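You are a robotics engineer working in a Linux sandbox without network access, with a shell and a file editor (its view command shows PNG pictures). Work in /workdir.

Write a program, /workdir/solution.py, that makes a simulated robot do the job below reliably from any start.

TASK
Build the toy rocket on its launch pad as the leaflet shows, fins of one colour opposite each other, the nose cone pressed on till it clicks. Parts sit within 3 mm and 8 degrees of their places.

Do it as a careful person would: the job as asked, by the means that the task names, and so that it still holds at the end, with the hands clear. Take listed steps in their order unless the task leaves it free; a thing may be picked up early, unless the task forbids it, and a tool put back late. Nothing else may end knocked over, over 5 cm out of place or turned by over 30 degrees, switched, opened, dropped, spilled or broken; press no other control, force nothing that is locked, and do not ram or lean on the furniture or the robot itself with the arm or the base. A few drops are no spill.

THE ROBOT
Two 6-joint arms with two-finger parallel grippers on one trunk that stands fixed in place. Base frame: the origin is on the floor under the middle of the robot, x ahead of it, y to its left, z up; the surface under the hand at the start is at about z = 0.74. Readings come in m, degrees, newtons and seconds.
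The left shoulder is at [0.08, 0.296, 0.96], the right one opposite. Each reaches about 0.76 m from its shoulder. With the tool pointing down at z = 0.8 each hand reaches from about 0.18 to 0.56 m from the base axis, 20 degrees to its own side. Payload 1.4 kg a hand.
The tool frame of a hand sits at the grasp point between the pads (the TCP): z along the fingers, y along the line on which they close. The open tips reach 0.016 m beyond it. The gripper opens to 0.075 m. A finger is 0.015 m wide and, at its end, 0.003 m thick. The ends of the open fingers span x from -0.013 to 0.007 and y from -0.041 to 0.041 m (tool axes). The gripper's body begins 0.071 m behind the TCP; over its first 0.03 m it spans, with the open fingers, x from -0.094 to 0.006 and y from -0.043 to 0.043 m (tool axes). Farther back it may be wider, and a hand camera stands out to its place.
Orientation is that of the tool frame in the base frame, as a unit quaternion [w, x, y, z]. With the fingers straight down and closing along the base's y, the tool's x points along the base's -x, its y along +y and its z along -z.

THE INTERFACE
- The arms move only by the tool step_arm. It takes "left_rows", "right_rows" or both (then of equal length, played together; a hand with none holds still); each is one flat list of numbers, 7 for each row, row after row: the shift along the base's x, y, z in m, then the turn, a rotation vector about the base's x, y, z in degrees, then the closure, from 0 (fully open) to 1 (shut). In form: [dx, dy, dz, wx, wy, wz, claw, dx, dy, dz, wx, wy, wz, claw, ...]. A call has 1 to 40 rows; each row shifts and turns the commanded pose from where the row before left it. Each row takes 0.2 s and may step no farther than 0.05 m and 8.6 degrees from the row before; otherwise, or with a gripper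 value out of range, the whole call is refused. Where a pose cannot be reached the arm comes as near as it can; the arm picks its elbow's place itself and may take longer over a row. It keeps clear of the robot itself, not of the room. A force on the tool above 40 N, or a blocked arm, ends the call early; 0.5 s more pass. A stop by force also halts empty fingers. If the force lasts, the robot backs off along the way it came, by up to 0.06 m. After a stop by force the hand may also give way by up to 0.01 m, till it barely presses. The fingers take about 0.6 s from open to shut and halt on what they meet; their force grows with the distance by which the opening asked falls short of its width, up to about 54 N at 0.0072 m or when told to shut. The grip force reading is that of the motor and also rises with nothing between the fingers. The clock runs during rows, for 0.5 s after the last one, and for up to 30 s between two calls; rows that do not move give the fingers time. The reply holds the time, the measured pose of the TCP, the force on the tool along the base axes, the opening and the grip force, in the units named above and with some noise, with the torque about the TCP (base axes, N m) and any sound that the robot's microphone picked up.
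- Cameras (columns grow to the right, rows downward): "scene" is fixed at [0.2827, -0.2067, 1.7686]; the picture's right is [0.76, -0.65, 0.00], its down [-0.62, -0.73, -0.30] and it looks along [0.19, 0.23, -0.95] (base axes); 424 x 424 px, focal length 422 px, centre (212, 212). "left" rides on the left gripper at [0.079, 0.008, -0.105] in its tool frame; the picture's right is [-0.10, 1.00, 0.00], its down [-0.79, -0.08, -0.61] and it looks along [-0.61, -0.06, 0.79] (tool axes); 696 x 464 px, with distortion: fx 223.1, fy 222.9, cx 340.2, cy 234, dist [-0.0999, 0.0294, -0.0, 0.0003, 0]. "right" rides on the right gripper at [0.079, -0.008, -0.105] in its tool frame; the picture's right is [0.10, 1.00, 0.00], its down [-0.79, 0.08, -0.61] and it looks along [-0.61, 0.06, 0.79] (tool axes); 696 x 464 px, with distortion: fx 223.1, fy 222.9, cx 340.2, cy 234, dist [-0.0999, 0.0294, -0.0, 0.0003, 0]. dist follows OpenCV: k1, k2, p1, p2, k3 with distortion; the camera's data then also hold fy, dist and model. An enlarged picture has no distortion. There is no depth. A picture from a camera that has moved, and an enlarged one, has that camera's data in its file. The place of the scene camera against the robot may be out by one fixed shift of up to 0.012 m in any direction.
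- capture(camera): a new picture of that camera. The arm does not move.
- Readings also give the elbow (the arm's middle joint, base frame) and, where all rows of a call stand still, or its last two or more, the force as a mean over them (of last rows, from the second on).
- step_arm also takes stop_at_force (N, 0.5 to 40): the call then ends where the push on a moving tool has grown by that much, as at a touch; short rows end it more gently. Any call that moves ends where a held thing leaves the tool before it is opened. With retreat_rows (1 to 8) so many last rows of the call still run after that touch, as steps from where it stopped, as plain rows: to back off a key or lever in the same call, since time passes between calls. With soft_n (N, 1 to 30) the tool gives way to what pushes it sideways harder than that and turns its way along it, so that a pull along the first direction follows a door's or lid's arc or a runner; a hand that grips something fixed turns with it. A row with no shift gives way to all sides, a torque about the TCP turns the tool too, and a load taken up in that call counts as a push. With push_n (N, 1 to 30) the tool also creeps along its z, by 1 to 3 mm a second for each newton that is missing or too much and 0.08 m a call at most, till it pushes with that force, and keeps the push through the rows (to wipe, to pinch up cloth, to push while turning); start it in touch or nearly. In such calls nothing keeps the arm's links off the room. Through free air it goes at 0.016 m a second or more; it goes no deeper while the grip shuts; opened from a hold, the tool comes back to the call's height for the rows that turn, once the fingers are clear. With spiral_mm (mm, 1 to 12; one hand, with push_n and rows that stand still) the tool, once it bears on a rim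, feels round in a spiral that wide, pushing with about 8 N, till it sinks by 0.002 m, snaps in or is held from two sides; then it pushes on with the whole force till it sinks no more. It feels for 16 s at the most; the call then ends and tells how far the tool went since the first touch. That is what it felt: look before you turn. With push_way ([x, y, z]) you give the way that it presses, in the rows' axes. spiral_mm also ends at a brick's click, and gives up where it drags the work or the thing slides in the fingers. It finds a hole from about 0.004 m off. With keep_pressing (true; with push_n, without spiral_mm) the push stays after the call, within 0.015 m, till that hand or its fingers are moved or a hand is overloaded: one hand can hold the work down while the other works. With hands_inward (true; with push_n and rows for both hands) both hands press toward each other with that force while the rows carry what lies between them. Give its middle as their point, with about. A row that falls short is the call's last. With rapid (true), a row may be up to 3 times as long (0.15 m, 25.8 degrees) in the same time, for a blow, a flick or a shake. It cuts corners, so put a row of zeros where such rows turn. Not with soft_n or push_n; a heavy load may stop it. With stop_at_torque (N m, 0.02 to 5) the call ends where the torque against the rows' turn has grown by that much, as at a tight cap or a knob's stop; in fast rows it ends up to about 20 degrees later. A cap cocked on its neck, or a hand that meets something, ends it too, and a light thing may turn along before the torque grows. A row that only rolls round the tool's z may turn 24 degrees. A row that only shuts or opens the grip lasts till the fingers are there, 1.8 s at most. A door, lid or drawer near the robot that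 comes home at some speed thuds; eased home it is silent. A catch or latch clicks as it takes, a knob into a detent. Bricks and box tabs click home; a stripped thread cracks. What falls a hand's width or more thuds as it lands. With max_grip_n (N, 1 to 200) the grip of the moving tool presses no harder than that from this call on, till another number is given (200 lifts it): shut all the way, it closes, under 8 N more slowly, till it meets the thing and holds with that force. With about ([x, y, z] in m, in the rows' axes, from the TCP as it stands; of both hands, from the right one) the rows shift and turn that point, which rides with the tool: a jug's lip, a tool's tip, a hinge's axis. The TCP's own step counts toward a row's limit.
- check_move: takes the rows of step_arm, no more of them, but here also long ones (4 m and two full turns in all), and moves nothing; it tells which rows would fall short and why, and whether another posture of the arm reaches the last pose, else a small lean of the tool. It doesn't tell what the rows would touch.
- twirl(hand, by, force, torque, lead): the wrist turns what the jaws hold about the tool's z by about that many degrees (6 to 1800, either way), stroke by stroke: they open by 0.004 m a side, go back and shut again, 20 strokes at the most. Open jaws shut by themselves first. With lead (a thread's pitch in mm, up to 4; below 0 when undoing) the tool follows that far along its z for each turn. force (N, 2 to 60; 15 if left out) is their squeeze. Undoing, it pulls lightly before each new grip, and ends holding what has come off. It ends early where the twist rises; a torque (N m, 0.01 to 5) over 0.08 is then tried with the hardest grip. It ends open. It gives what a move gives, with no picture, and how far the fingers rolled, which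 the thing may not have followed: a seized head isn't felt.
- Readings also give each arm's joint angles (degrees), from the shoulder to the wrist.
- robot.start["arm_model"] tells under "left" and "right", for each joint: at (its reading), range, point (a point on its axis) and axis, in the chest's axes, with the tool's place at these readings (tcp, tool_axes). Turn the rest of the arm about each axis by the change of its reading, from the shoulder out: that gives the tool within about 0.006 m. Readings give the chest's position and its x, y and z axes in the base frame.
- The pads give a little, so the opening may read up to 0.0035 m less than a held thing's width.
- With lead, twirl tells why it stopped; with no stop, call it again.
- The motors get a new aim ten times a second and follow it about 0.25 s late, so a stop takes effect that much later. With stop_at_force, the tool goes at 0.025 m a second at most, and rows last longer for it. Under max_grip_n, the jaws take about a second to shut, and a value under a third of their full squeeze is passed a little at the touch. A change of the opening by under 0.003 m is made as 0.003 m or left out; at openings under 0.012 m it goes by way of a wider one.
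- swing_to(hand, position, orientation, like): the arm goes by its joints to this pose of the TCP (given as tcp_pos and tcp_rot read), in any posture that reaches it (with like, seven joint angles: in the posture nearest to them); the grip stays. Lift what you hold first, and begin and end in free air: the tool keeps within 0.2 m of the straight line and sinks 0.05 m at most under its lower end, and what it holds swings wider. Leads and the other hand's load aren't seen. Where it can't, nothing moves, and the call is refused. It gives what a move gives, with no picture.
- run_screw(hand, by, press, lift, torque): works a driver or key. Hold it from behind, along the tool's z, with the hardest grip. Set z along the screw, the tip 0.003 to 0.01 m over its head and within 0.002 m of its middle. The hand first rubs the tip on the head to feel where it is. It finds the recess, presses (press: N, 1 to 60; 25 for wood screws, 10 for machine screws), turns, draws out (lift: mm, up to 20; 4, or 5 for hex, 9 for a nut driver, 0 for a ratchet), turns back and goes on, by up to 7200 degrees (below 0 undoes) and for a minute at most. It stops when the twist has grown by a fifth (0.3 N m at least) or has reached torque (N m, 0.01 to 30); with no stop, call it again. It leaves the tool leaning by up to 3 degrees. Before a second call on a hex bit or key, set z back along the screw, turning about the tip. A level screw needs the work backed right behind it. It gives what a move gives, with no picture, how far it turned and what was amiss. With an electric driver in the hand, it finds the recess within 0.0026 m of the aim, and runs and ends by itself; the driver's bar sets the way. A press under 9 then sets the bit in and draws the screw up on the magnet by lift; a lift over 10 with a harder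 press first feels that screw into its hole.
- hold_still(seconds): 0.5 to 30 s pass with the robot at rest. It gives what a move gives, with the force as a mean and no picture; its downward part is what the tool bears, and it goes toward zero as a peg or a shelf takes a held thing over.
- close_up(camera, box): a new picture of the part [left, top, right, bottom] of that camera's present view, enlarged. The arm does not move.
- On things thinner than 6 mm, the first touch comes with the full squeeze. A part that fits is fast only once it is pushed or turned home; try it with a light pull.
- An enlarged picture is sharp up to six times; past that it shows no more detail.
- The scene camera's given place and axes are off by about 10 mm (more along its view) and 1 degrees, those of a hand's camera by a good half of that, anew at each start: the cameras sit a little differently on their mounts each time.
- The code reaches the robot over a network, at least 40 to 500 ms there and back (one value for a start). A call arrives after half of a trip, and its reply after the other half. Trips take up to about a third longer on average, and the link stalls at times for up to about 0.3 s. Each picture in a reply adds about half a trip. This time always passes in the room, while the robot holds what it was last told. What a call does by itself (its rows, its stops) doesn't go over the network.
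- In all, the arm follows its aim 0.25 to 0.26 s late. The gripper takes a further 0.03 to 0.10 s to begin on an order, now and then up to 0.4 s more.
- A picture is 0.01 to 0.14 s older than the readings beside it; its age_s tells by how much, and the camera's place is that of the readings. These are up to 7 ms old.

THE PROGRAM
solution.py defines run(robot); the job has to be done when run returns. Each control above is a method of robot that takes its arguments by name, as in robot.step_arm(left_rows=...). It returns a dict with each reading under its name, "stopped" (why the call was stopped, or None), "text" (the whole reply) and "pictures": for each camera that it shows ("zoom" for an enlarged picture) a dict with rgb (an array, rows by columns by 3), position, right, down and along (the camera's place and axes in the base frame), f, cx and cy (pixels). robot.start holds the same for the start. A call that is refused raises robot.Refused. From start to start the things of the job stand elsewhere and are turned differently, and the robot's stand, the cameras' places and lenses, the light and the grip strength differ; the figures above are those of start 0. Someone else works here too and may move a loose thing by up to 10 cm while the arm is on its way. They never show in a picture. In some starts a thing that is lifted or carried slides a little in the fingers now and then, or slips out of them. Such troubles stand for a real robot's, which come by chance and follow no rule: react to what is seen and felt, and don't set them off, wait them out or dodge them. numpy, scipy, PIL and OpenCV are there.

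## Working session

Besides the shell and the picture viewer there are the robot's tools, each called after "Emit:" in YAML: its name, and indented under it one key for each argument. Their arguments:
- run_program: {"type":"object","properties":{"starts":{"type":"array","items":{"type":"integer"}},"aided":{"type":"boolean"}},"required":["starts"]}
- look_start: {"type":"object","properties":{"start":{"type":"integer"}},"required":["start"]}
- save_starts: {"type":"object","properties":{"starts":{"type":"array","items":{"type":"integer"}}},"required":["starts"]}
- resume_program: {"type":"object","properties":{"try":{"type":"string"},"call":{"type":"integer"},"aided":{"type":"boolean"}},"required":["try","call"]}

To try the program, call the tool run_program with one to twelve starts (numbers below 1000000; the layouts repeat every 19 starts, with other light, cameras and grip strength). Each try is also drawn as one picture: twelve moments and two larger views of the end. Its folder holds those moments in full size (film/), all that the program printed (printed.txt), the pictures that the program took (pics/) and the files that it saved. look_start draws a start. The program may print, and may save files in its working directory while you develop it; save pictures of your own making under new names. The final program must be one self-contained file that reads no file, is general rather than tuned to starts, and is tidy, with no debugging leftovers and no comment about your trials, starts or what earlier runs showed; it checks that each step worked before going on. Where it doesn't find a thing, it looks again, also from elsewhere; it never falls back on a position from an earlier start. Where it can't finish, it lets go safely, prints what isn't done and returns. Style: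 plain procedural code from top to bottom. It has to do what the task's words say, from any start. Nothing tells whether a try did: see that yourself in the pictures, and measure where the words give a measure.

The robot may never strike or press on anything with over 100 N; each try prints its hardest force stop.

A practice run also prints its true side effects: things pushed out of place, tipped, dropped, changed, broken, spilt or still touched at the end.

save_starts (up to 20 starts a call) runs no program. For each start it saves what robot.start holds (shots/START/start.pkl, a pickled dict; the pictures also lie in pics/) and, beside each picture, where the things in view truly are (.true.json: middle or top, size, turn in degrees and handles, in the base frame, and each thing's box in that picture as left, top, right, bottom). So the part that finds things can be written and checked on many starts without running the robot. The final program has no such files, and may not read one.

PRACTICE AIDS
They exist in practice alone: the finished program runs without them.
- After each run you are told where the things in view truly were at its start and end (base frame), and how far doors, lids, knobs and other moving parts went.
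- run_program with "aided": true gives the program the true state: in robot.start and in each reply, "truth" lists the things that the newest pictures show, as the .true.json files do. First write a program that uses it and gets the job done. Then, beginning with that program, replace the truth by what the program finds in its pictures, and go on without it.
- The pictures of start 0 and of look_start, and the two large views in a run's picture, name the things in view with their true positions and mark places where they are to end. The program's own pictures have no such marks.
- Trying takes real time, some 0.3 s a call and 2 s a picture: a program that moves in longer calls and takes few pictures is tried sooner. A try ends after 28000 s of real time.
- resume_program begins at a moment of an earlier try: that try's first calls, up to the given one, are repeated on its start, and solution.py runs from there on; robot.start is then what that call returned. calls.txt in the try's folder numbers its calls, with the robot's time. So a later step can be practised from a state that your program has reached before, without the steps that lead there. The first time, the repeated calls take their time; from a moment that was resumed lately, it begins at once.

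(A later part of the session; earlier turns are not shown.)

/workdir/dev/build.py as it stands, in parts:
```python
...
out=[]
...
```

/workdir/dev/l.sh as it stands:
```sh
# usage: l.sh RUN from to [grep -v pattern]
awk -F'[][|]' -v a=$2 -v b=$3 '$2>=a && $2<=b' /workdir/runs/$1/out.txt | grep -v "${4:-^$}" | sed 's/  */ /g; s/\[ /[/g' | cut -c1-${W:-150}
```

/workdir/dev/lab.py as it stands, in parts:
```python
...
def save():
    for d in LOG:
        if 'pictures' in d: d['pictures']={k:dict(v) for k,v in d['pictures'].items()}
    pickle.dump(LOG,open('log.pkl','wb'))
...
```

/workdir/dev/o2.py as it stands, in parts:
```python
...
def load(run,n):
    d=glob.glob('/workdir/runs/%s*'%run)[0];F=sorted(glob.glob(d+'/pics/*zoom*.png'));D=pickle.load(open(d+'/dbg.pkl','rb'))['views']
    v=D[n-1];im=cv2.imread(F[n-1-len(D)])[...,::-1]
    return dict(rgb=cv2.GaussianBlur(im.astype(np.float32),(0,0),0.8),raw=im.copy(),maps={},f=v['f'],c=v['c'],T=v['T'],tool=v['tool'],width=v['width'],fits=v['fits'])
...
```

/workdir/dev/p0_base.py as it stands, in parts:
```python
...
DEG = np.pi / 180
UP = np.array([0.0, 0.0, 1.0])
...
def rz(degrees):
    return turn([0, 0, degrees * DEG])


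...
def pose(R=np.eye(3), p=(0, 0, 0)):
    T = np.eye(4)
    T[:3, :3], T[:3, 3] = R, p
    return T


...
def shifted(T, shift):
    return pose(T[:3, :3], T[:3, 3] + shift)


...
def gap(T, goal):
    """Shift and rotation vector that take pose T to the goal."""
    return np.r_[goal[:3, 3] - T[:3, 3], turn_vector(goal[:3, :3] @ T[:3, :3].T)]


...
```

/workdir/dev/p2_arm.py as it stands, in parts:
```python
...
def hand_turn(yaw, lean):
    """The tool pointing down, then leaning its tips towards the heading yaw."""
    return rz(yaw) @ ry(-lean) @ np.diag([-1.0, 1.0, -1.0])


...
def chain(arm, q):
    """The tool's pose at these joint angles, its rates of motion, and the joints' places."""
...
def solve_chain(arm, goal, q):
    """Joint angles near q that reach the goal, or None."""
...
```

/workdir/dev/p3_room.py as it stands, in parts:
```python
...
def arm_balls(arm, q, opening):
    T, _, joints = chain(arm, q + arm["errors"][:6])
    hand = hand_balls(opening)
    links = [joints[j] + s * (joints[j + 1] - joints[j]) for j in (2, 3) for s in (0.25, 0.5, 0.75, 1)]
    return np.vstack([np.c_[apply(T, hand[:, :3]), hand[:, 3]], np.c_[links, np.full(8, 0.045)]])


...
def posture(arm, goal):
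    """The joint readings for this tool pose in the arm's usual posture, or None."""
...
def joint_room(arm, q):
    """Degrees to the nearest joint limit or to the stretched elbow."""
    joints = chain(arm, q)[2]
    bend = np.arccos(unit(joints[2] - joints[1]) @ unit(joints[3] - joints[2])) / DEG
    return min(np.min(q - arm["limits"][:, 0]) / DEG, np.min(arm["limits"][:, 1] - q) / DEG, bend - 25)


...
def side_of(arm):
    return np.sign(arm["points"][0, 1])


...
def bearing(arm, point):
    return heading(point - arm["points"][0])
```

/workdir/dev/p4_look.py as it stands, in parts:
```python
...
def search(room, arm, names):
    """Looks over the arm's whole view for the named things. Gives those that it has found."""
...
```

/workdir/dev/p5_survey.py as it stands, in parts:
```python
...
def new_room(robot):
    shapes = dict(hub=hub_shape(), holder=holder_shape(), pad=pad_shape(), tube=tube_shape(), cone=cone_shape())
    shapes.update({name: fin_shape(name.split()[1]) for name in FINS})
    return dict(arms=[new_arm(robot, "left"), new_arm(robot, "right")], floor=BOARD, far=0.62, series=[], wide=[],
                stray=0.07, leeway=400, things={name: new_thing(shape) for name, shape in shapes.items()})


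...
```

```bash
cd /workdir && python3 - <<'E'
import pickle
s=pickle.load(open('shots/0/start.pkl','rb')) if __import__('os').path.exists('shots/0/start.pkl') else None
import glob;print(glob.glob('shots/*')[:3])
if s:
    for k,v in s['arm_model']['left'].items():print(k,v)
E
ls runs | tail -30
```

```text
['shots/3', 'shots/8', 'shots/5']
at [11.77, 7.32, 0.0, 91.56, 80.91, 90.35, 11.49]
range [[-148.0, 173.0], [-88.0, 118.0], [0.0, 0.0], [2.0, 175.0], [-88.0, 88.0], [2.0, 178.0], [-118.0, 118.0]]
point [[0.06, 0.3, -0.0409], [0.0796, 0.2959, 0.0], [0.0796, 0.2959, 0.0], [0.1125, 0.289, 0.2618], [0.3586, 0.2378, 0.2833], [0.3975, 0.2297, 0.2094], [0.359, 0.2379, 0.174]]
axis [[0.0, 0.0, -1.0], [0.204, 0.979, 0.0], [0.0, 0.0, 0.0], [0.204, 0.979, 0.0], [0.204, 0.979, 0.0], [0.979, -0.204, 0.0036], [-0.0048, -0.0052, 1.0]]
slides [False, False, False, False, False, False, False]
tcp [0.3156, 0.2388, 0.0428]
tool_axes [[-1.0, 0.0049, -0.0047], [0.0049, 1.0, 0.0052], [0.0048, 0.0052, -1.0]]
004_start0
005_start0
006_start0
007_start0
007_start17
007_start6
007_start9
008_start0
008_start9
009_start0
009_start13
009_start2
009_start9
010_start0
010_start2
010_start9
011_start0
012_start0
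012_start2
012_start9
013_start0
014_start0
014_start9
015_start0
016_start0
017_start0
018_start1
018_start13
018_start16
018_start9
```

```bash
cd /workdir/dev && cat > q1.py <<'E'
import pickle,re,sys
from p8_job import *
np.set_printoptions(precision=1,suppress=True,linewidth=200)
for run in ('018_start1','018_start16'):
    P=pickle.load(open('../runs/%s/dbg.pkl'%run,'rb'))['plays']
    room=pickle.load(open('../runs/%s/ck_1.pkl'%run,'rb'))[0]
    msgs={int(m.group(1)):m.group(2) for m in re.finditer(r'\[(\d+)\|\d+\]\s+>>.*out of reach.*\(row \d+: (.*)\)',open('../runs/%s/out.txt'%run).read())}
    for i,p in enumerate(P):
        if p['call'] in msgs:
            arm=[a for a in room['arms'] if a['side']==p['side']][0]
            T,_,pts=chain(arm,p['aim'])
            print(run,p['call'],p['side'],'q',p['q']/DEG,'aim',p['aim']/DEG,'tcp',T[:3,3]*1e3,msgs[p['call']][:45])
            print('      elbow',pts[2]*1e3,'wrist',pts[3]*1e3,pts[4]*1e3,pts[5]*1e3)
E
python3 q1.py
```

```text
018_start1 195 left q [ 23.8 -45.4 142.4  39.1  91.6  -1.8] aim [ 37.7 -54.3 153.5  30.7  95.3   3.6] tcp [236.  179.8 946.5] the arm would meet the robot's body; short by
      elbow [ -94.   418.6 1114.3] wrist [ 105.1  265.1 1134.1] [ 170.1  214.9 1116.9] [ 173.3  216.5 1064. ]
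018_start1 293 left q [ 9.9 25.7 71.9 86.  89.3 78.2] aim [18.8 15.  88.4 74.2 92.7 83.5] tcp [375.5 154.4 974.9] joint 4 at its end (1 is at the shoulder); sh
      elbow [ 143.3  271.4 1215.2] wrist [ 382.   190.1 1217. ] [ 422.4  176.3 1144.8] [ 387.   190.1 1107.9]
018_start1 294 left q [ 9.9 25.6 72.  86.  89.3 78.2] aim [11.9 24.2 73.4 84.2 88.2 78.3] tcp [404.8 178.  989.6] joint 4 at its end (1 is at the shoulder); sh
      elbow [ 185.3  273.5 1200.9] wrist [ 430.7  222.  1228. ] [ 467.1  214.3 1152.8] [ 427.2  221.6 1118.8]
018_start1 458 left q [ 42.4 -46.6 144.8  35.7 103.2  12.4] aim [ 54.6 -48.4 150.5  28.3 105.6  15.8] tcp [219.2 133.4 956.8] the arm would meet the robot's body; short by
      elbow [ -43.1  444.6 1135.3] wrist [ 103.1  239.2 1142.7] [ 150.6  172.4 1124.9] [ 158.6  177.6 1072.8]
018_start1 521 left q [ 28.2 -47.7 145.4  34.3  91.   -3.8] aim [ 42.1 -52.3 152.7  27.5  91.3   0.7] tcp [229.3 151.1 953.8] the arm would meet the robot's body; short by
      elbow [ -80.3  426.5 1121.7] wrist [ 106.6  257.7 1136.1] [ 168.   202.3 1121.8] [ 171.1  200.5 1069. ]
018_start1 576 left q [17.7 33.6 68.9 85.6 95.2 79.3] aim [26.9 22.6 80.4 78.  93.2 83. ] tcp [368.9 104.9 964.7] joint 4 at its end (1 is at the shoulder); sh
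      elbow [ 168.3  245.  1203.8] wrist [ 393.3  131.1 1207. ] [ 427.4  113.9 1132.2] [ 392.4  133.7 1097.7]
018_start1 577 left q [17.7 33.6 68.4 85.5 95.2 79.2] aim [20.6 32.1 69.6 84.  93.9 79.1] tcp [404.6 136.7 952.1] joint 4 at its end (1 is at the shoulder); sh
      elbow [ 209.9  243.7 1183.8] wrist [ 445.9  155.3 1192.9] [ 476.   144.  1115.4] [ 436.7  161.3 1084.2]
018_start1 653 left q [ 45.2 -48.7 149.7  29.2  99.8   8.1] aim [ 53.6 -46.5 151.3  23.   99.5   8.7] tcp [221.2 116.8 956.7] the arm would meet the robot's body; short by
      elbow [ -42.1  437.8 1141.9] wrist [ 107.8  235.1 1137.4] [ 157.   168.5 1123.4] [ 163.7  169.3 1070.8]
018_start16 93 right q [63.7 47.8 79.8 66.8 90.6 -4.2] aim [63.2 50.9 82.5 62.7 90.5 -3.4] tcp [215.3  -2.5 783. ] the arm would meet the robot's body; short by
      elbow [ 161.6  -99.3 1126.5] wrist [ 260.5   96.4 1001.7] [268.4 112.1 919.7] [247.1  69.3 896.7]
018_start16 94 right q [63.7 47.8 79.8 66.7 90.6 -4.2] aim [63.1 51.4 82.9 62.2 90.5 -3.4] tcp [214.4  -4.7 778.8] the arm would meet the robot's body; short by
      elbow [ 162.4  -98.2 1124.9] wrist [260.5  95.6 996.7] [268.1 110.7 914.6] [246.7  67.8 891.9]
018_start16 105 right q [63.7 46.4 61.5 86.7 90.6 -5.6] aim [63.8 46.7 62.1 86.  90.5 -5.6] tcp [224.2  19.9 897.6] joint 4 at its end (1 is at the shoulder); sh
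      elbow [ 153.8 -109.7 1141.2] wrist [ 264.7  115.8 1118.6] [ 273.2  133.  1037. ] [ 252.6   90.5 1013. ]
018_start16 126 right q [64.  46.3 81.8 65.  90.3 -3.8] aim [63.3 52.1 83.4 61.4 91.3 -2.9] tcp [214.2  -7.3 772.6] the arm would meet the robot's body; short by
      elbow [ 162.7  -96.1 1122.4] wrist [259.   95.5 989.6] [266.2 110.1 907.4] [245.4  66.7 885.1]
018_start16 218 right q [63.1 48.7 82.  63.2 90.9 -3.1] aim [64.4 53.8 80.3 64.3 89.7 -2.9] tcp [205.1  -0.1 774.5] the arm would meet the robot's body; short by
      elbow [ 160.7  -89.9 1116.1] wrist [254.7 106.5 988.7] [260.7 119.3 906. ] [239.6  75.5 885. ]
018_start16 338 right q [28.5 62.3 46.7 86.8 89.6  0.5] aim [28.2 62.2 51.  83.4 90.8 -1.1] tcp [ 406.6 -117.6  824.1] joint 4 at its end (1 is at the shoulder); sh
      elbow [ 283.5 -180.  1083.3] wrist [ 502.7  -62.2 1041.8] [517.4 -54.3 959.7] [475.4 -77.4 937.1]
018_start16 340 right q [28.5 62.3 46.4 87.3 89.5  1.1] aim [ 28.2  71.6  22.2 104.5  90.8   0.3] tcp [ 415.2 -111.6  873. ] joint 4 at its end (1 is at the shoulder); sh
      elbow [ 298.4 -172.  1043.6] wrist [ 517.2  -54.4 1087.5] [ 529.9  -47.5 1004.9] [487.3 -70.9 983.7]
```

```bash
cd /workdir/dev && W=170 sh l.sh 018_start16 60 135 "search\|fingers (" | head -70
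```

```text
[62|53] travel right [0.29 -0.36 1.02] routes [118.6] 20
[63|53] board [0.124 -0.325] [0.489 0.361]
[63|53] hub [0.212 0.002 0.792] err [-7. 0.2 10.3] tilt 0.454 0 yaw 67.1 67 n 4
[63|53] holder [0.299 -0.174 0.765] err [-8.1 -0.2 9.1] tilt 0.837 0 yaw -5.83 -96 n 2
[63|53] pad [0.418 0.063 0.796] err [-5.5 2.3 4.7] tilt 0.517 0 yaw -2.71 98 n 4
[63|53] tube [0.31 0.266 0.802] err [-3.6 -1.4 5.7] tilt 0.714 0 yaw -3.46 6 n 2
[63|53] cone [0.413 0.208 0.765] err [-1.3 -3.3 -4. ] tilt 96.2 103 yaw -163 61 n 3
[63|53] first yellow fin not found
[63|53] second yellow fin not found
[63|53] first blue fin not found
[63|53] second blue fin not found
[63|53] left [0.3 -0.7 -1.1 1.9 -0.7 -2.7] [0.405 -0.012 -0.087] [0.199 1.189 0.172] slack [-0.552 -0.889 -1.126 -1.025 -0.653 -0.519 0.475 0.955 0.992 0.904 0.597 0.61 ]
[63|53] right [-0.1 -2.3 0.2 1.3 -0.5 0.4] [0.258 0.04 -0.044] [-0.701 0.233 -0.021] slack [-0.359 -0.873 -1.106 -0.942 -0.763 -0.615 0.488 0.968 0.878 0.748 0.64 0.656]
[63|53] floor 57 far 0.50917506 cpu 36.7
[63|53] CHECKPOINT 1 63
[63|53] free place pad [0. 0.39 0.04]
[63|53] plan pad 0.0568 right [0.343 0.356 -0.869]
[64|53] travel right [0.408 0.052 0.873] routes [25.9] 20
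[66|54] sight pad right [0.935] [1.8 2.2 14.3 1.1 0.2 -0. ]
[69|55] sight pad right [0.91] [1.2 -0.4 -0.1 0.1 -0.1 -0. ]
[75|55] at grip pad [0.243 -0.785 -1.174]
[77|55] width 17.2 53
[79|56] sight pad right [0.93] [-0.338 0.296 0.072 0.063 0.184 -0.002]
[79|56] travel right [0.391 0.04 0.845] routes [43.] 20
[81|57] sight pad right [0.928] [-1.154 0.701 0.095 0.121 0.049 -0.002]
[83|57] put down [-0.2 -1.7 2.2 -0.2 0.1 -0.1]
[87|58] sight pad right [0.877] [-3.4 -4.5 -7.4 0.3 0.8 0. ]
[87|58] CHECKPOINT 2 87
[87|58] plan hub 10.5 right [-0.111 -0.234 -0.966]
[88|58] travel right [0.219 0.014 0.848] routes [10.4] 8.35
[90|59] sight hub right [0.844] [-2.2 -1.9 0.2 0.1 0.6 -0.1]
[92|60] sight hub right [0.873] [0.366 0.444 -0.113 -0.035 0.057 -0.226]
[93|60] >> step_arm {} None ["right hand out of reach, approached as far as the arm can: row 1 (row 1: the arm would meet the robot's body; short by 0.003 m and 1.0 degre
[94|60] >> step_arm {} None ["right hand out of reach, approached as far as the arm can: row 1 (row 1: the arm would meet the robot's body; short by 0.005 m and 0.0 degre
[98|60] at grip hub [-0. -2.9 -19.3]
[100|60] width 28.1 26
[102|60] TROUBLE the fingers have missed the hub
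[105|60] >> step_arm {} None ['right hand out of reach, approached as far as the arm can: row 1 (row 1: joint 4 at its end (1 is at the shoulder); short by 0.009 m and 1.
[106|60] travel right [0.29 -0.36 1.02] routes [30.6] 20
[107|60] travel left [0.27 0.17 1.03] routes [112.4] 20
[114|66] moved [-10.3 3.3 21.4] [-6.6 2.9 -2.7]
[114|66] travel left [0.29 0.36 1.02] routes [112.7] 20
[115|66] hub [0.215 0.004 0.784] err [-2.2 1.2 2.3] tilt 0.637 0 yaw 67.5 67 n 1
[115|66] holder [0.31 -0.182 0.749] err [2.7 -8. -6.6] tilt 1.99 0 yaw -5.9 -96 n 1
[115|66] pad [0.386 0.035 0.794] err [-3.3 3.5 2.8] tilt 0.64 0 yaw -0.184 101 n 1
[115|66] tube [0.311 0.27 0.797] err [-2.9 2.7 1.1] tilt 0.714 0 yaw -2.82 6 n 1
[115|66] cone [0.405 0.215 0.776] err [-8.9 3.5 7.5] tilt 103 103 yaw -143 61 n 1
[115|66] first yellow fin not found
[115|66] second yellow fin not found
[115|66] first blue fin not found
[115|66] second blue fin not found
[115|66] left [-0.4 -0.7 0.1 0.8 -0.7 -2.8] [0.645 0.028 -0.099] [0.1 1.3 0.1] slack [-0.561 -0.906 -1.144 -1.067 -0.658 -0.453 0.561 0.888 0.978 0.869 0.677 0.694]
[115|66] right [-0.073 0.664 -0.696 0.53 -0.834 -0.255] [0.613 0.027 -0.438] [-0.357 -0.489 -0.046] slack [-0.5 -0.8 -1.1 -1.9 -0.6 -0.5 0.4 1.8 1.8 0.8 0.7 0.6]
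[115|66] floor 50.4 far 0.50917506 cpu 42.9
[115|66] plan hub 10.8 right [-0.108 -0.244 -0.964]
[116|66] travel right [0.218 0.012 0.851] routes [9.9] 7.88
[118|67] sight hub right [0.839] [-3.3 0.4 1.5 0.7 0.7 0. ]
[125|68] sight hub right [0.85] [0.693 -0.064 -0.181 -0.177 0.002 -0.097]
[126|68] >> step_arm {} None ["right hand out of reach, approached as far as the arm can: row 4 (row 4: the arm would meet the robot's body; short by 0.008 m and 1.0 degr
[131|68] at grip hub [-1.5 -5.6 -15.2]
[133|68] width 28.1 26.1
[135|68] TROUBLE the fingers have missed the hub
```

```bash
cd /workdir/dev && cat > x_map.py <<'E'
def run(robot):
    import re
    room = new_room(robot); rng=np.random.default_rng(0); out=[]
    for k in range(260):
        arm=room['arms'][k%2]; s=side_of(arm)
        while True:
            if k<140:
                y=s*rng.uniform(-0.12,0.42); z=rng.uniform(0.77,0.95); p=np.array([0.31,y,z]); way=np.array([-1,0,0.])
                R=hand_turn(bearing(arm,np.array([0.2,y,z]))+rng.uniform(-90,90),rng.uniform(-25,50))
            else:
                b=s*rng.uniform(-80,40); z=rng.uniform(0.85,1.08); way=-rz(b)@np.array([1,0,0.]); p=arm['points'][0]*[1,1,0]-0.33*way+UP*z
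                R=hand_turn(b+rng.uniform(-45,45),rng.uniform(0,60))
            q=posture(arm,pose(R,p))
            if q is not None and joint_room(arm,q)>6:break
        rows=[];last=chain(arm,arm['aim'])[0];Ts=[]
        for sh in (0.25,0.5,0.75,1):Ts.append(chain(arm,arm['aim']+sh*(q-arm['aim']))[0])
        for i in range(36):Ts.append(shifted(Ts[3],way*0.005*(i+1)))
        for T in Ts:
            rows+=list(gap(last,T)/[1,1,1,DEG,DEG,DEG])+[0];last=T
        r=robot.check_move(**{arm['side']+'_rows':[float(x) for x in rows]})
        if k<4:print(r['text'][:900], {a:b for a,b in r.items() if a not in('text','pictures') and not a.startswith(('left_','right_'))})
        out.append((arm['side'],q,Ts,r['text']))
    for a in room['arms']:a['robot']=None;a['reply']=None;a['lens']=None
    pickle.dump((room['arms'],out),open('map.pkl','wb'))
E
python3 - <<'E'
import subprocess
E
cat build.py; python3 build.py p0_base.py p1_vision.py p2_arm.py p3_room.py p4_look.py p5_survey.py x_map.py && sed -i '1i import pickle\ndef note(*a):pass' ../solution.py && tail -3 ../solution.py
```

```text
import sys,re
final='--final' in sys.argv
out=[]
for f in [a for a in sys.argv[1:] if not a.startswith('--')]:
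    s=open('/workdir/dev/'+f).read()
    s=re.sub(r'^from (p\d_\w+|dbg) import \*\n','',s,flags=re.M)
    if final: s=''.join(l for l in s.splitlines(True) if not l.rstrip().endswith('# DEV'))
    out.append(s.strip('\n')+'\n')
open('/workdir/solution.py','w').write('\n\n'.join(out))
        out.append((arm['side'],q,Ts,r['text']))
    for a in room['arms']:a['robot']=None;a['reply']=None;a['lens']=None
    pickle.dump((room['arms'],out),open('map.pkl','wb'))
```

Emit:
run_program:
  starts: [0]

```text
start 0: the program ran to its end; ended at 22 s after 260 calls; force stops 0; side effects: none; picture: runs/019_start0/film.png
truly, at the start (base frame, m): launch pad middle [0.506, 0.139, 0.791], turned -101.0 degrees; fin hub middle [0.334, 0.049, 0.782], turned 176.0 degrees; yellow rocket fin middle [0.432, -0.074, 0.775], turned 178.0 degrees; blue rocket fin middle [0.431, -0.11, 0.775], turned 178.0 degrees; yellow rocket fin middle [0.43, -0.146, 0.775], turned 178.0 degrees; blue rocket fin middle [0.428, -0.182, 0.775], turned 178.0 degrees; rocket body tube middle [0.505, 0.363, 0.796], turned -22.0 degrees; nose cone middle [0.331, 0.306, 0.769], turned -128.0 degrees; green project board middle [0.426, 0.062, 0.744], turned -92.0 degrees; fin holder middle [0.429, -0.128, 0.756], turned -92.0 degrees
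truly, at the end (base frame, m): launch pad middle [0.506, 0.139, 0.791], turned -101.0 degrees; fin hub middle [0.334, 0.049, 0.782], turned 176.0 degrees; yellow rocket fin middle [0.432, -0.074, 0.775], turned 178.0 degrees; blue rocket fin middle [0.431, -0.11, 0.775], turned 178.0 degrees; yellow rocket fin middle [0.43, -0.146, 0.775], turned 178.0 degrees; blue rocket fin middle [0.428, -0.182, 0.775], turned 178.0 degrees; rocket body tube middle [0.505, 0.363, 0.796], turned -22.0 degrees; nose cone middle [0.331, 0.306, 0.769], turned -128.0 degrees; green project board middle [0.426, 0.062, 0.744], turned -92.0 degrees; fin holder middle [0.429, -0.128, 0.756], turned -92.0 degrees
left hand would fall short: row 15, 16, 17, 18, 19, 20, 21, 22, 23, 24, 25, 26, 27, 28, 29, 30, 31, 32, 33, 34, 35, 36, 37, 38, 39, 40 (row 15: the arm would meet the robot's body; short by 0.008 m and 0.0 degrees; no clear posture reaches the last pose from here) {'stopped': None, 'left hand would fall short': "row 15, 16, 17, 18, 19, 20, 21, 22, 23, 24, 25, 26, 27, 28, 29, 30, 31, 32, 33, 34, 35, 36, 37, 38, 39, 40 (row 15: the arm would meet the robot's body; short by 0.008 m and 0.0 degrees; no clear posture reaches the last pose from here)"}
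right hand would fall short: row 24, 25, 26, 27, 28, 29, 30, 31, 32, 33, 34, 35, 36, 37, 38, 39, 40 (row 24: the arm would meet the robot's body; short by 0.004 m and 0.0 degrees; no clear posture reaches the last pose from here) {'stopped': None, 'right hand would fall short': "row 24, 25, 26, 27, 28, 29, 30, 31, 32, 33, 34, 35, 36, 37, 38, 39, 40 (row 24: the arm would meet the robot's body; short by 0.004 m and 0.0 degrees; no clear posture reaches the last pose from here)"}
left hand would fall short: row 24, 25, 26, 27, 28, 29, 30, 31, 32, 33, 34, 35, 36, 37, 38, 39, 40 (row 24: the arm would meet the robot's body; short by 0.004 m and 0.0 degrees; no clear posture reaches the last pose from here) {'stopped': None, 'left hand would fall short': "row 24, 25, 26, 27, 28, 29, 30, 31, 32, 33, 34, 35, 36, 37, 38, 39, 40 (row 24: the arm would meet the robot's body; short by 0.004 m and 0.0 degrees; no clear posture reaches the last pose from here)"}
right hand would fall short: row 27, 28, 29, 30, 31, 32, 33, 34, 35, 36, 37, 38, 39, 40 (row 27: the arm would meet the robot's body; short by 0.006 m and 0.0 degrees; no clear posture reaches the last pose from here) {'stopped': None, 'right hand would fall short': "row 27, 28, 29, 30, 31, 32, 33, 34, 35, 36, 37, 38, 39, 40 (row 27: the arm would meet the robot's body; short by 0.006 m and 0.0 degrees; no clear posture reaches the last pose from here)"}
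```

```bash
cd /workdir/dev && cat > q2.py <<'E'
import pickle,re,sys
from p8_job import *
np.set_printoptions(precision=0,suppress=True,linewidth=200)
arms,out=pickle.load(open('../runs/019_start0/map.pkl','rb'))
A={a['side']:a for a in arms}
rows=[]
for k,(side,q,Ts,text) in enumerate(out):
    m=re.search(r'\(row (\d+): (.*?);',text)
    if not m: rows.append((k,side,None,'none',None));continue
    i=int(m.group(1))-1;arm=A[side];qq=q
    if i<4: rows.append((k,side,None,'early '+m.group(2),None));continue
    for T in Ts[4:i+1]:
        q2=solve_chain(arm,T,qq)
        if q2 is None:break
        qq=q2
    rows.append((k,side,qq,m.group(2),Ts[i]))
from collections import Counter
print(Counter((r[0]<140,r[3][:28]) for r in rows))
pickle.dump(rows,open('maprows.pkl','wb'))
for k,side,q,why,T in rows:
    if q is None:continue
    arm=A[side];b=arm_balls(arm,q,0.075);x,y,z,r=b.T;deck=np.maximum(x-0.15,z-0.9)-r;j=deck.argmin()
    if k<60 or 140<=k<175:print(k,side[0],q/DEG,T[:3,3]*1e3,why[:22],'deck %.0f'%(deck.min()*1e3),j,b[j]*1e3)
E
python3 q2.py
```

```text
Counter({(True, 'the arm would meet the robot'): 100, (False, 'none'): 72, (False, 'the arm would meet the robot'): 47, (True, 'none'): 31, (True, 'early the arm would meet the'): 8, (True, 'joint 6 at its end (1 is at '): 1, (False, 'early the arm would meet the'): 1})
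0 l [ 48.  14. 139.  39. 111. -61.] [255. 224. 819.] the arm would meet the deck -2 217 [148. 144. 847.   0.]
1 r [-15. -47. 145.  55.  77. -23.] [ 210. -319.  934.] the arm would meet the deck 42 63 [ 191. -277.  942.    0.]
2 l [-30.  16. 144.  30.  84.  28.] [210. 343. 776.] the arm would meet the deck 3 162 [153. 384. 826.   0.]
3 r [-24. -22. 147.  49.  93.  30.] [ 195. -346.  867.] the arm would meet the deck -3 86 [ 147. -370.  895.    0.]
4 l [ 65.  39.  97.  23. 100.  23.] [ 260. -105.  792.] the arm would meet the deck -3 0 [173. -31. 857.  26.]
5 r [ 33. -31. 147.  59.  89. -20.] [ 155. -250.  887.] the arm would meet the deck -29 20 [ 120. -230.  871.    0.]
8 l [ 38.  -2. 144.  38.  90.  16.] [185. 189. 828.] the arm would meet the deck 3 210 [153. 124. 900.   0.]
10 l [-12.  13. 149.  31.  95. -20.] [170. 353. 781.] the arm would meet the deck -25 0 [119. 361. 901.  26.]
11 r [ 58.   7. 140.  29. 108.  75.] [200. -98. 806.] the arm would meet the deck -46 0 [ 97. -64. 880.  26.]
13 r [ 41.   7. 160. -24.  63. -31.] [230. -77. 789.] the arm would meet the deck 1 226 [ 151. -120.  836.    0.]
15 r [ 55. -36. 135.  76.  82. -56.] [ 135. -215.  949.] the arm would meet the deck 32 20 [  99. -233.  932.    0.]
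16 l [  5. -35. 160.  21.  93.   5.] [260. 289. 860.] the arm would meet the deck -23 0 [136. 287. 903.  26.]
21 r [ 69. -12. 152.  -4. 102.  12.] [190. -24. 867.] the arm would meet the deck -40 0 [ 111. -127.  886.   26.]
22 l [  8.   6. 153.  12.  99.  41.] [260. 268. 773.] the arm would meet the deck -0 0 [176. 212. 857.  26.]
23 r [ -8.  18. 145.  33. 103. -38.] [ 185. -382.  782.] the arm would meet the deck -18 0 [ 152. -402.  908.   26.]
24 l [ 63.   6. 129.  45. 107.  88.] [185.  66. 847.] the arm would meet the deck -8 132 [142. 116. 887.   0.]
25 r [ 63.  32. 105.  46.  98. -70.] [270. -20. 814.] the arm would meet the deck -1 233 [149.   5. 872.   0.]
26 l [ 66.  28. 107.  29.  94.  13.] [215. -53. 822.] the arm would meet the deck -25 0 [151.  31. 900.  26.]
27 r [-14. -25. 148.  52.  93.  31.] [ 190. -317.  871.] the arm would meet the deck -2 86 [ 147. -348.  898.    0.]
28 l [-25. -29. 148.  60.  92.  66.] [185. 322. 883.] the arm would meet the deck -10 53 [140. 344. 890.   0.]
29 r [ 64.  -0. 133.  58.  99. -39.] [ 180. -178.  877.] the arm would meet the deck -19 53 [ 131. -166.  877.    0.]
32 l [-50.  20. 137.  37.  75.  46.] [230. 390. 793.] the arm would meet the deck -7 233 [143. 490. 828.   0.]
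33 r [ 45. -14. 162. -16.  83.  -6.] [250. -86. 847.] the arm would meet the deck -1 0 [ 175. -193.  858.   26.]
34 l [-16. -16. 160.  12.  57. -51.] [275. 299. 826.] the arm would meet the deck 4 0 [180. 384. 856.  26.]
35 r [ 11. -50. 168.  32. 132.  49.] [ 220. -356.  862.] the arm would meet the deck -41 0 [ 135. -256.  870.   26.]
37 r [  6. -35. 137.  80.  59. -95.] [ 170. -241.  943.] the arm would meet the deck 26 18 [ 132. -243.  926.    0.]
38 l [-26. -16. 158.  30.  66. -71.] [220. 345. 814.] the arm would meet the deck -35 0 [141. 430. 876.  26.]
40 l [ 40. -18. 143.  47.  78. -54.] [200. 183. 874.] the arm would meet the deck -0 86 [149. 200. 900.   0.]
41 r [ 34.  10. 142.  30.  72. -97.] [ 245. -163.  786.] the arm would meet the deck -4 169 [ 146. -156.  861.    0.]
43 r [ 63.  34. 106.  50.  95. -28.] [225. -53. 804.] the arm would meet the deck 1 233 [151.  49. 858.   0.]
44 l [ 16. -20. 151.  59.  73.  60.] [130. 192. 878.] the arm would meet the deck -39 21 [101. 220. 861.   0.]
47 r [-41. -22. 152.  53.  58. -95.] [ 200. -352.  855.] the arm would meet the deck -25 0 [ 128. -451.  901.   26.]
48 l [ -0.  13. 148.  33. 105. -47.] [195. 374. 793.] the arm would meet the deck -7 0 [169. 404. 918.  26.]
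49 r [-22.  -5. 136.  62.  90.  -2.] [ 175. -349.  884.] the arm would meet the deck 3 16 [ 153. -384.  870.    0.]
50 l [ 20. -21. 157.  36.  96.  36.] [185. 244. 827.] the arm would meet the deck -8 0 [ 93. 217. 918.  26.]
54 l [ 17. -53. 162.  41. 123.  44.] [220. 319. 879.] the arm would meet the deck -26 0 [115. 244. 900.  26.]
55 r [-46. -20. 136.  57.  90.  -4.] [ 170. -417.  911.] the arm would meet the deck -6 14 [ 142. -442.  894.    0.]
56 l [ -2.  -6. 164.   1. 118.  52.] [255. 354. 786.] the arm would meet the deck 14 0 [190. 248. 828.  26.]
57 r [ 12.  -3. 148.  42.  95. -37.] [ 200. -312.  828.] the arm would meet the deck -1 162 [ 149. -264.  878.    0.]
58 l [ 57.  30. 103.  63.  88.   6.] [195.  76. 845.] the arm would meet the deck -3 146 [147.  25. 895.   0.]
59 r [ 37.  12. 154.  -6.  56. -56.] [ 225. -100.  770.] the arm would meet the deck 0 233 [150. -85. 884.   0.]
141 r [ 80. -26. 145.  38.  93.   7.] [  98. -104.  892.] the arm would meet the deck -25 18 [ 62. -91. 875.   0.]
142 l [ 68. -37. 137.  58.  95.  12.] [128. 150. 948.] the arm would meet the deck 31 20 [161. 172. 931.   0.]
143 r [ 26. -54. 157.  53. 129.  54.] [ 210. -313.  903.] the arm would meet the deck -4 0 [ 106. -235.  922.   26.]
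145 r [-12. -32. 149.  43.  83. -18.] [ 228. -329.  888.] the arm would meet the deck 31 0 [ 117. -343.  957.   26.]
147 r [ 93. -48. 160.  32. 116.  31.] [ 103. -115.  893.] the arm would meet the deck -23 18 [ 77. -87. 877.   0.]
151 r [ 42. -35. 141.  46.  90.   1.] [ 205. -169.  937.] the arm would meet the deck 27 28 [ 177. -139.  926.    0.]
152 l [ 21. -53. 163.  47. 139.  60.] [211. 351. 890.] the arm would meet the deck -37 0 [128. 250. 889.  26.]
154 l [-29. -35. 156.  34. 105.  29.] [201. 404. 866.] the arm would meet the deck -5 110 [142. 411. 895.   0.]
155 r [ 64. -31. 137.  60.  93.  10.] [ 127. -160.  934.] the arm would meet the deck 17 16 [ 159. -185.  917.    0.]
157 r [-41.  -9. 142.  46.  91.  32.] [ 201. -395.  857.] the arm would meet the deck -4 102 [ 146. -405.  892.    0.]
158 l [  5. -50. 161.  21.  99.   8.] [275. 300. 901.] the arm would meet the deck -13 0 [145. 284. 913.  26.]
159 r [ 34. -42. 149.  47.  78. -24.] [ 186. -194.  907.] the arm would meet the deck -0 28 [ 150. -173.  896.    0.]
160 l [ 75. -25. 162.  -4. 116.  23.] [184.  66. 870.] the arm would meet the deck -53 0 [ 84. 152. 873.  26.]
164 l [-17. -27. 155.  30.  99.  21.] [233. 365. 853.] the arm would meet the deck -9 0 [145. 291. 917.  26.]
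171 r [-15. -50. 148.  48. 125.  41.] [ 201. -412.  946.] the arm would meet the deck 31 16 [ 167. -435.  931.    0.]
173 r [ -5. -49. 157.  33. 118.  30.] [ 241. -372.  909.] the arm would meet the deck -1 0 [ 148. -281.  925.   26.]
```

```bash
cd /workdir/dev && cat > q3.py <<'E'
import pickle,re,sys
from p8_job import *
np.set_printoptions(precision=0,suppress=True,linewidth=200)
arms,out=pickle.load(open('../runs/019_start0/map.pkl','rb'))
A={a['side']:a for a in arms}
rows=pickle.load(open('maprows.pkl','rb'))
def seg(b,a,c):
    t=np.clip((b[:,:3]-a)@(c-a)/((c-a)@(c-a)),0,1);return (np.linalg.norm(b[:,:3]-a-t[:,None]*(c-a),axis=1)-b[:,3])
def feats(arm,q):
    b=arm_balls(arm,q,0.075)[1:-8];x,y,z,r=b.T;deck=np.maximum(x-0.15,z-0.9)-r
    P=chain(arm,q)[2]
    col=seg(b,P[0]*[1,1,0]+UP*0.9,P[0]*[1,1,0]+UP*0.96);up=seg(b,P[1],P[2]);sh=seg(b,P[1],P[1]+1e-6)
    return np.array([deck.min(),col.min(),sh.min(),up.min()])*1e3
L=[]
for k,side,q,why,T in rows:
    if q is None or 'body' not in why:continue
    f=feats(A[side],q);L.append((f,q,T,k))
print('deck-like',np.sort([f[0] for f,*_ in L]))
for f,q,T,k in L:
    if f[0]>4:print(k,f,q/DEG,T[:3,3]*1e3)
print('ok ones')
ok=[]
for k,(side,q,Ts,text) in enumerate(out):
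    m=re.search(r'\(row (\d+): (.*?);',text);n=int(m.group(1))-1 if m else 40
    for T in Ts[4:n]:
        q2=solve_chain(A[side],T,q)
        if q2 is None:break
        q=q2;ok.append(np.r_[feats(A[side],q),q[2]/DEG])
ok=np.array(ok);np.save('ok.npy',ok)
for j in range(5):print(np.percentile(ok[:,j],[0,1,2,5,10,25,50,75,90,99]))
E
python3 q3.py
```

```text
deck-like [-39. -35. -29. -29. -29. -25. -23. -22. -21. -19. -18. -17. -17. -16. -14. -14. -13. -13. -12. -12. -12. -11. -10. -10. -10. -10. -10.  -9.  -9.  -9.  -8.  -8.  -8.  -8.  -7.  -7.  -7.  -7.  -7.
  -7.  -6.  -6.  -5.  -5.  -5.  -5.  -5.  -5.  -5.  -4.  -4.  -4.  -4.  -4.  -4.  -3.  -3.  -3.  -3.  -2.  -2.  -2.  -2.  -2.  -2.  -1.  -1.  -1.  -1.  -1.  -1.  -0.  -0.   0.   0.   1.   1.   1.
   1.   2.   2.   2.   2.   2.   3.   3.   3.   3.   4.   5.   5.   5.   6.   6.   6.   7.   9.  10.  11.  14.  14.  14.  15.  15.  16.  16.  17.  17.  19.  21.  23.  25.  25.  26.  26.  27.  27.
  28.  29.  31.  31.  31.  31.  32.  32.  36.  37.  39.  40.  42.  42.  43.  44.  44.  44.  44.  46.  46.  49.  52.  54.  58.  70.  71.  80.  85.  89.]
1 [42. 76. 64. 63.] [-15. -47. 145.  55.  77. -23.] [ 210. -319.  934.]
4 [ 28. 358. 344. 277.] [ 65.  39.  97.  23. 100.  23.] [ 260. -105.  792.]
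15 [32. 62. 46. 46.] [ 55. -36. 135.  76.  82. -56.] [ 135. -215.  949.]
16 [25. 82. 64. 64.] [  5. -35. 160.  21.  93.   5.] [260. 289. 860.]
22 [ 37. 144. 143. 143.] [  8.   6. 153.  12.  99.  41.] [260. 268. 773.]
23 [  5. 116. 125. 125.] [ -8.  18. 145.  33. 103. -38.] [ 185. -382.  782.]
33 [  9. 152. 143. 143.] [ 45. -14. 162. -16.  83.  -6.] [250. -86. 847.]
34 [ 27. 132. 114. 114.] [-16. -16. 160.  12.  57. -51.] [275. 299. 826.]
37 [26. 55. 38. 38.] [  6. -35. 137.  80.  59. -95.] [ 170. -241.  943.]
54 [ 6. 66. 50. 50.] [ 17. -53. 162.  41. 123.  44.] [220. 319. 879.]
56 [ 21. 129. 113. 113.] [ -2.  -6. 164.   1. 118.  52.] [255. 354. 786.]
68 [ 44. 101.  82.  82.] [ 31. -37. 148.  33.  89.  -2.] [245. 187. 919.]
70 [ 23. 111.  92.  89.] [ -1.   3. 138.  54.  87.   9.] [190. 287. 849.]
71 [ 40. 142. 134. 134.] [ 24.  -7. 155.  16. 127.  63.] [ 285. -272.  820.]
72 [ 10. 114. 102. 102.] [ 17.   3. 138.  52.  76.  48.] [190. 185. 857.]
74 [  7. 185. 175. 175.] [ 46.  13. 129.  41.  81.  68.] [180.  76. 829.]
81 [16. 62. 48. 48.] [  7. -27. 137.  76.  87.  22.] [ 140. -267.  932.]
82 [ 44. 112.  93.  88.] [ -8.  -7. 137.  56.  90.  -3.] [205. 324. 875.]
86 [14. 83. 73. 64.] [-17. -36. 142.  64.  86. -21.] [170. 340. 918.]
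88 [17. 60. 42. 41.] [ -1. -23. 136.  76.  83.  38.] [155. 253. 934.]
94 [14. 85. 66. 66.] [ -7. -31. 138.  71.  91.  17.] [160. 300. 930.]
102 [ 36. 259. 253. 239.] [ 55.  19. 135.  -8. 108.  24.] [300.  19. 798.]
111 [ 11. 104.  86.  83.] [ 31. -17. 139.  54.  89.  -8.] [ 195. -224.  892.]
114 [31. 87. 72. 72.] [ 30. -48. 145.  46.  77. -17.] [205. 186. 947.]
116 [  6. 346. 331. 254.] [ 60.  28. 104.  25.  46. -60.] [ 200. -113.  857.]
125 [15. 86. 71. 71.] [-15. -19. 157.  23.  91.   2.] [ 235. -349.  827.]
126 [ 19. 121. 108. 108.] [ -2. -11. 163.  10.  67. -49.] [250. 270. 797.]
128 [  5. 247. 228. 210.] [ 57.  28. 112.  45.  88.  23.] [195.  46. 812.]
142 [ 31. 105.  93.  87.] [ 68. -37. 137.  58.  95.  12.] [128. 150. 948.]
143 [16. 63. 46. 46.] [ 26. -54. 157.  53. 129.  54.] [ 210. -313.  903.]
145 [43. 83. 64. 64.] [-12. -32. 149.  43.  83. -18.] [ 228. -329.  888.]
151 [ 27. 105.  89.  89.] [ 42. -35. 141.  46.  90.   1.] [ 205. -169.  937.]
152 [ 5. 64. 52. 52.] [ 21. -53. 163.  47. 139.  60.] [211. 351. 890.]
155 [ 17. 106.  93.  85.] [ 64. -31. 137.  60.  93.  10.] [ 127. -160.  934.]
158 [39. 82. 62. 62.] [  5. -50. 161.  21.  99.   8.] [275. 300. 901.]
164 [15. 91. 72. 72.] [-17. -27. 155.  30.  99.  21.] [233. 365. 853.]
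171 [31. 87. 70. 70.] [-15. -50. 148.  48. 125.  41.] [ 201. -412.  946.]
173 [32. 82. 62. 62.] [ -5. -49. 157.  33. 118.  30.] [ 241. -372.  909.]
175 [29. 60. 41. 41.] [ -1. -61. 157.  43.  57. -33.] [ 220. -230.  925.]
176 [ 6. 85. 70. 70.] [ 79. -33. 158.  43. 144.  76.] [195. 181. 886.]
178 [42. 72. 53. 53.] [-22. -45. 155.  37.  74. -23.] [235. 340. 895.]
185 [31. 83. 63. 63.] [ 61. -61. 161.  21. 100.   6.] [ 190. -116.  944.]
187 [ 52. 107.  88.  88.] [-10. -20. 147.  34.  94.  11.] [ 256. -338.  867.]
191 [71. 95. 77. 77.] [ 29. -49. 150.  37. 119.  29.] [ 261. -261.  948.]
200 [ 58. 107.  91.  88.] [  4. -27. 138.  54.  93.  11.] [229. 288. 919.]
207 [89. 97. 80. 80.] [  9. -53. 150.  30.  88.  -2.] [ 281. -258.  969.]
208 [44. 82. 62. 62.] [ 28. -53. 161.  21.  94.   3.] [257. 203. 917.]
209 [44. 98. 82. 82.] [ 53. -48. 147.  36.  81.  -9.] [ 173. -117.  959.]
213 [ 46. 104.  85.  85.] [-27. -35. 147.  35.  95.   7.] [ 248. -404.  918.]
220 [ 54. 104.  87.  87.] [-21. -36. 142.  44.  94.   7.] [244. 377. 932.]
222 [ 85. 104.  87.  87.] [ -2. -41. 146.  35.  89.  -1.] [280. 307. 942.]
229 [ 26. 117. 108. 108.] [  9. -28. 169. -12.  83.  -6.] [ 309. -243.  855.]
238 [ 70. 103.  92.  89.] [ 18. -48. 137.  54.  92.   2.] [227. 248. 981.]
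250 [25. 50. 31. 31.] [-46. -62. 159.  54.  47. -50.] [208. 324. 912.]
251 [14. 68. 55. 55.] [ 20. -58. 168.  21. 109.  16.] [ 258. -272.  884.]
252 [46. 83. 64. 64.] [ 12. -52. 156.  29.  70. -18.] [252. 215. 927.]
258 [49. 89. 73. 73.] [ 48. -54. 149.  38.  72. -16.] [164. 124. 964.]
259 [ 80. 104.  90.  90.] [ 31. -49. 142.  43. 102.  12.] [ 248. -218.  978.]
ok ones
[-39. -24. -17.  -9.   2.  26.  57.  92. 128. 166.]
[ 40.  72.  80.  93. 107. 136. 174. 217. 269. 361.]
[ 27.  56.  64.  77.  92. 120. 158. 200. 252. 344.]
[ 27.  56.  64.  77.  91. 118. 151. 185. 213. 262.]
[ 48.  73.  81.  92. 100. 115. 129. 140. 150. 161.]
```

```bash
cd /workdir/dev && sed -i 's/0.075)\[1:-8\]/0.075)[:-8]/' q3.py && python3 q3.py
```

```text
deck-like [-58. -53. -47. -46. -46. -45. -42. -41. -40. -39. -39. -38. -37. -37. -36. -35. -35. -31. -29. -29. -29. -27. -26. -25. -25. -25. -25. -23. -23. -22. -21. -20. -19. -19. -18. -18. -17. -14. -14.
 -13. -13. -13. -12. -12. -11. -10. -10. -10.  -9.  -9.  -9.  -8.  -8.  -8.  -8.  -7.  -7.  -7.  -7.  -7.  -7.  -6.  -6.  -5.  -5.  -5.  -5.  -4.  -4.  -4.  -4.  -4.  -3.  -3.  -3.  -3.  -3.  -2.
  -2.  -2.  -2.  -2.  -1.  -1.  -1.  -1.  -1.  -1.  -1.  -1.  -0.  -0.  -0.   0.   1.   1.   1.   1.   2.   2.   2.   2.   2.   3.   3.   3.   3.   3.   4.   4.   6.   7.   8.   8.   9.  10.  10.
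  11.  14.  14.  14.  14.  16.  17.  17.  18.  23.  26.  27.  30.  31.  31.  31.  31.  31.  32.  35.  42.  42.  44.  44.  45.  45.  54.  58.  69.  70.]
1 [42. 34. 22. 22.] [-15. -47. 145.  55.  77. -23.] [ 210. -319.  934.]
15 [32. 62. 46. 46.] [ 55. -36. 135.  76.  82. -56.] [ 135. -215.  949.]
37 [26. 55. 38. 38.] [  6. -35. 137.  80.  59. -95.] [ 170. -241.  943.]
56 [ 14. 129. 113. 113.] [ -2.  -6. 164.   1. 118.  52.] [255. 354. 786.]
68 [31. 65. 45. 45.] [ 31. -37. 148.  33.  89.  -2.] [245. 187. 919.]
70 [23. 60. 42. 40.] [ -1.   3. 138.  54.  87.   9.] [190. 287. 849.]
71 [ 18. 142. 134. 134.] [ 24.  -7. 155.  16. 127.  63.] [ 285. -272.  820.]
72 [ 10. 114. 102. 102.] [ 17.   3. 138.  52.  76.  48.] [190. 185. 857.]
74 [  7. 185. 175. 175.] [ 46.  13. 129.  41.  81.  68.] [180.  76. 829.]
81 [16. 62. 48. 37.] [  7. -27. 137.  76.  87.  22.] [ 140. -267.  932.]
82 [44. 58. 40. 36.] [ -8.  -7. 137.  56.  90.  -3.] [205. 324. 875.]
86 [14. 42. 37. 26.] [-17. -36. 142.  64.  86. -21.] [170. 340. 918.]
88 [17. 60. 42. 41.] [ -1. -23. 136.  76.  83.  38.] [155. 253. 934.]
94 [14. 57. 55. 26.] [ -7. -31. 138.  71.  91.  17.] [160. 300. 930.]
102 [  9. 241. 245. 239.] [ 55.  19. 135.  -8. 108.  24.] [300.  19. 798.]
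111 [11. 52. 34. 33.] [ 31. -17. 139.  54.  89.  -8.] [ 195. -224.  892.]
114 [31. 46. 28. 28.] [ 30. -48. 145.  46.  77. -17.] [205. 186. 947.]
116 [  6. 346. 331. 254.] [ 60.  28. 104.  25.  46. -60.] [ 200. -113.  857.]
142 [31. 54. 42. 38.] [ 68. -37. 137.  58.  95.  12.] [128. 150. 948.]
145 [31. 45. 28. 28.] [-12. -32. 149.  43.  83. -18.] [ 228. -329.  888.]
151 [27. 56. 38. 38.] [ 42. -35. 141.  46.  90.   1.] [ 205. -169.  937.]
155 [17. 54. 42. 35.] [ 64. -31. 137.  60.  93.  10.] [ 127. -160.  934.]
171 [31. 64. 46. 46.] [-15. -50. 148.  48. 125.  41.] [ 201. -412.  946.]
175 [ 4. 45. 34. 34.] [ -1. -61. 157.  43.  57. -33.] [ 220. -230.  925.]
178 [ 8. 47. 35. 35.] [-22. -45. 155.  37.  74. -23.] [235. 340. 895.]
187 [14. 69. 52. 52.] [-10. -20. 147.  34.  94.  11.] [ 256. -338.  867.]
191 [30. 71. 52. 52.] [ 29. -49. 150.  37. 119.  29.] [ 261. -261.  948.]
200 [58. 56. 40. 39.] [  4. -27. 138.  54.  93.  11.] [229. 288. 919.]
207 [42. 68. 48. 48.] [  9. -53. 150.  30.  88.  -2.] [ 281. -258.  969.]
209 [44. 63. 43. 43.] [ 53. -48. 147.  36.  81.  -9.] [ 173. -117.  959.]
213 [35. 67. 47. 47.] [-27. -35. 147.  35.  95.   7.] [ 248. -404.  918.]
220 [54. 58. 39. 39.] [-21. -36. 142.  44.  94.   7.] [244. 377. 932.]
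222 [45. 67. 47. 47.] [ -2. -41. 146.  35.  89.  -1.] [280. 307. 942.]
229 [  8. 106. 108. 108.] [  9. -28. 169. -12.  83.  -6.] [ 309. -243.  855.]
238 [70. 50. 39. 36.] [ 18. -48. 137.  54.  92.   2.] [227. 248. 981.]
252 [10. 63. 47. 47.] [ 12. -52. 156.  29.  70. -18.] [252. 215. 927.]
258 [45. 57. 38. 38.] [ 48. -54. 149.  38.  72. -16.] [164. 124. 964.]
259 [69. 62. 44. 44.] [ 31. -49. 142.  43. 102.  12.] [ 248. -218.  978.]
ok ones
[-58. -39. -28. -19.  -9.  14.  45.  79. 120. 160.]
[ 32.  55.  60.  69.  80. 108. 147. 187. 233. 355.]
[ 24.  41.  47.  56.  67.  94. 133. 172. 216. 337.]
[ 20.  39.  44.  54.  65.  89. 125. 160. 195. 254.]
[ 48.  73.  81.  92. 100. 115. 129. 140. 150. 161.]
```

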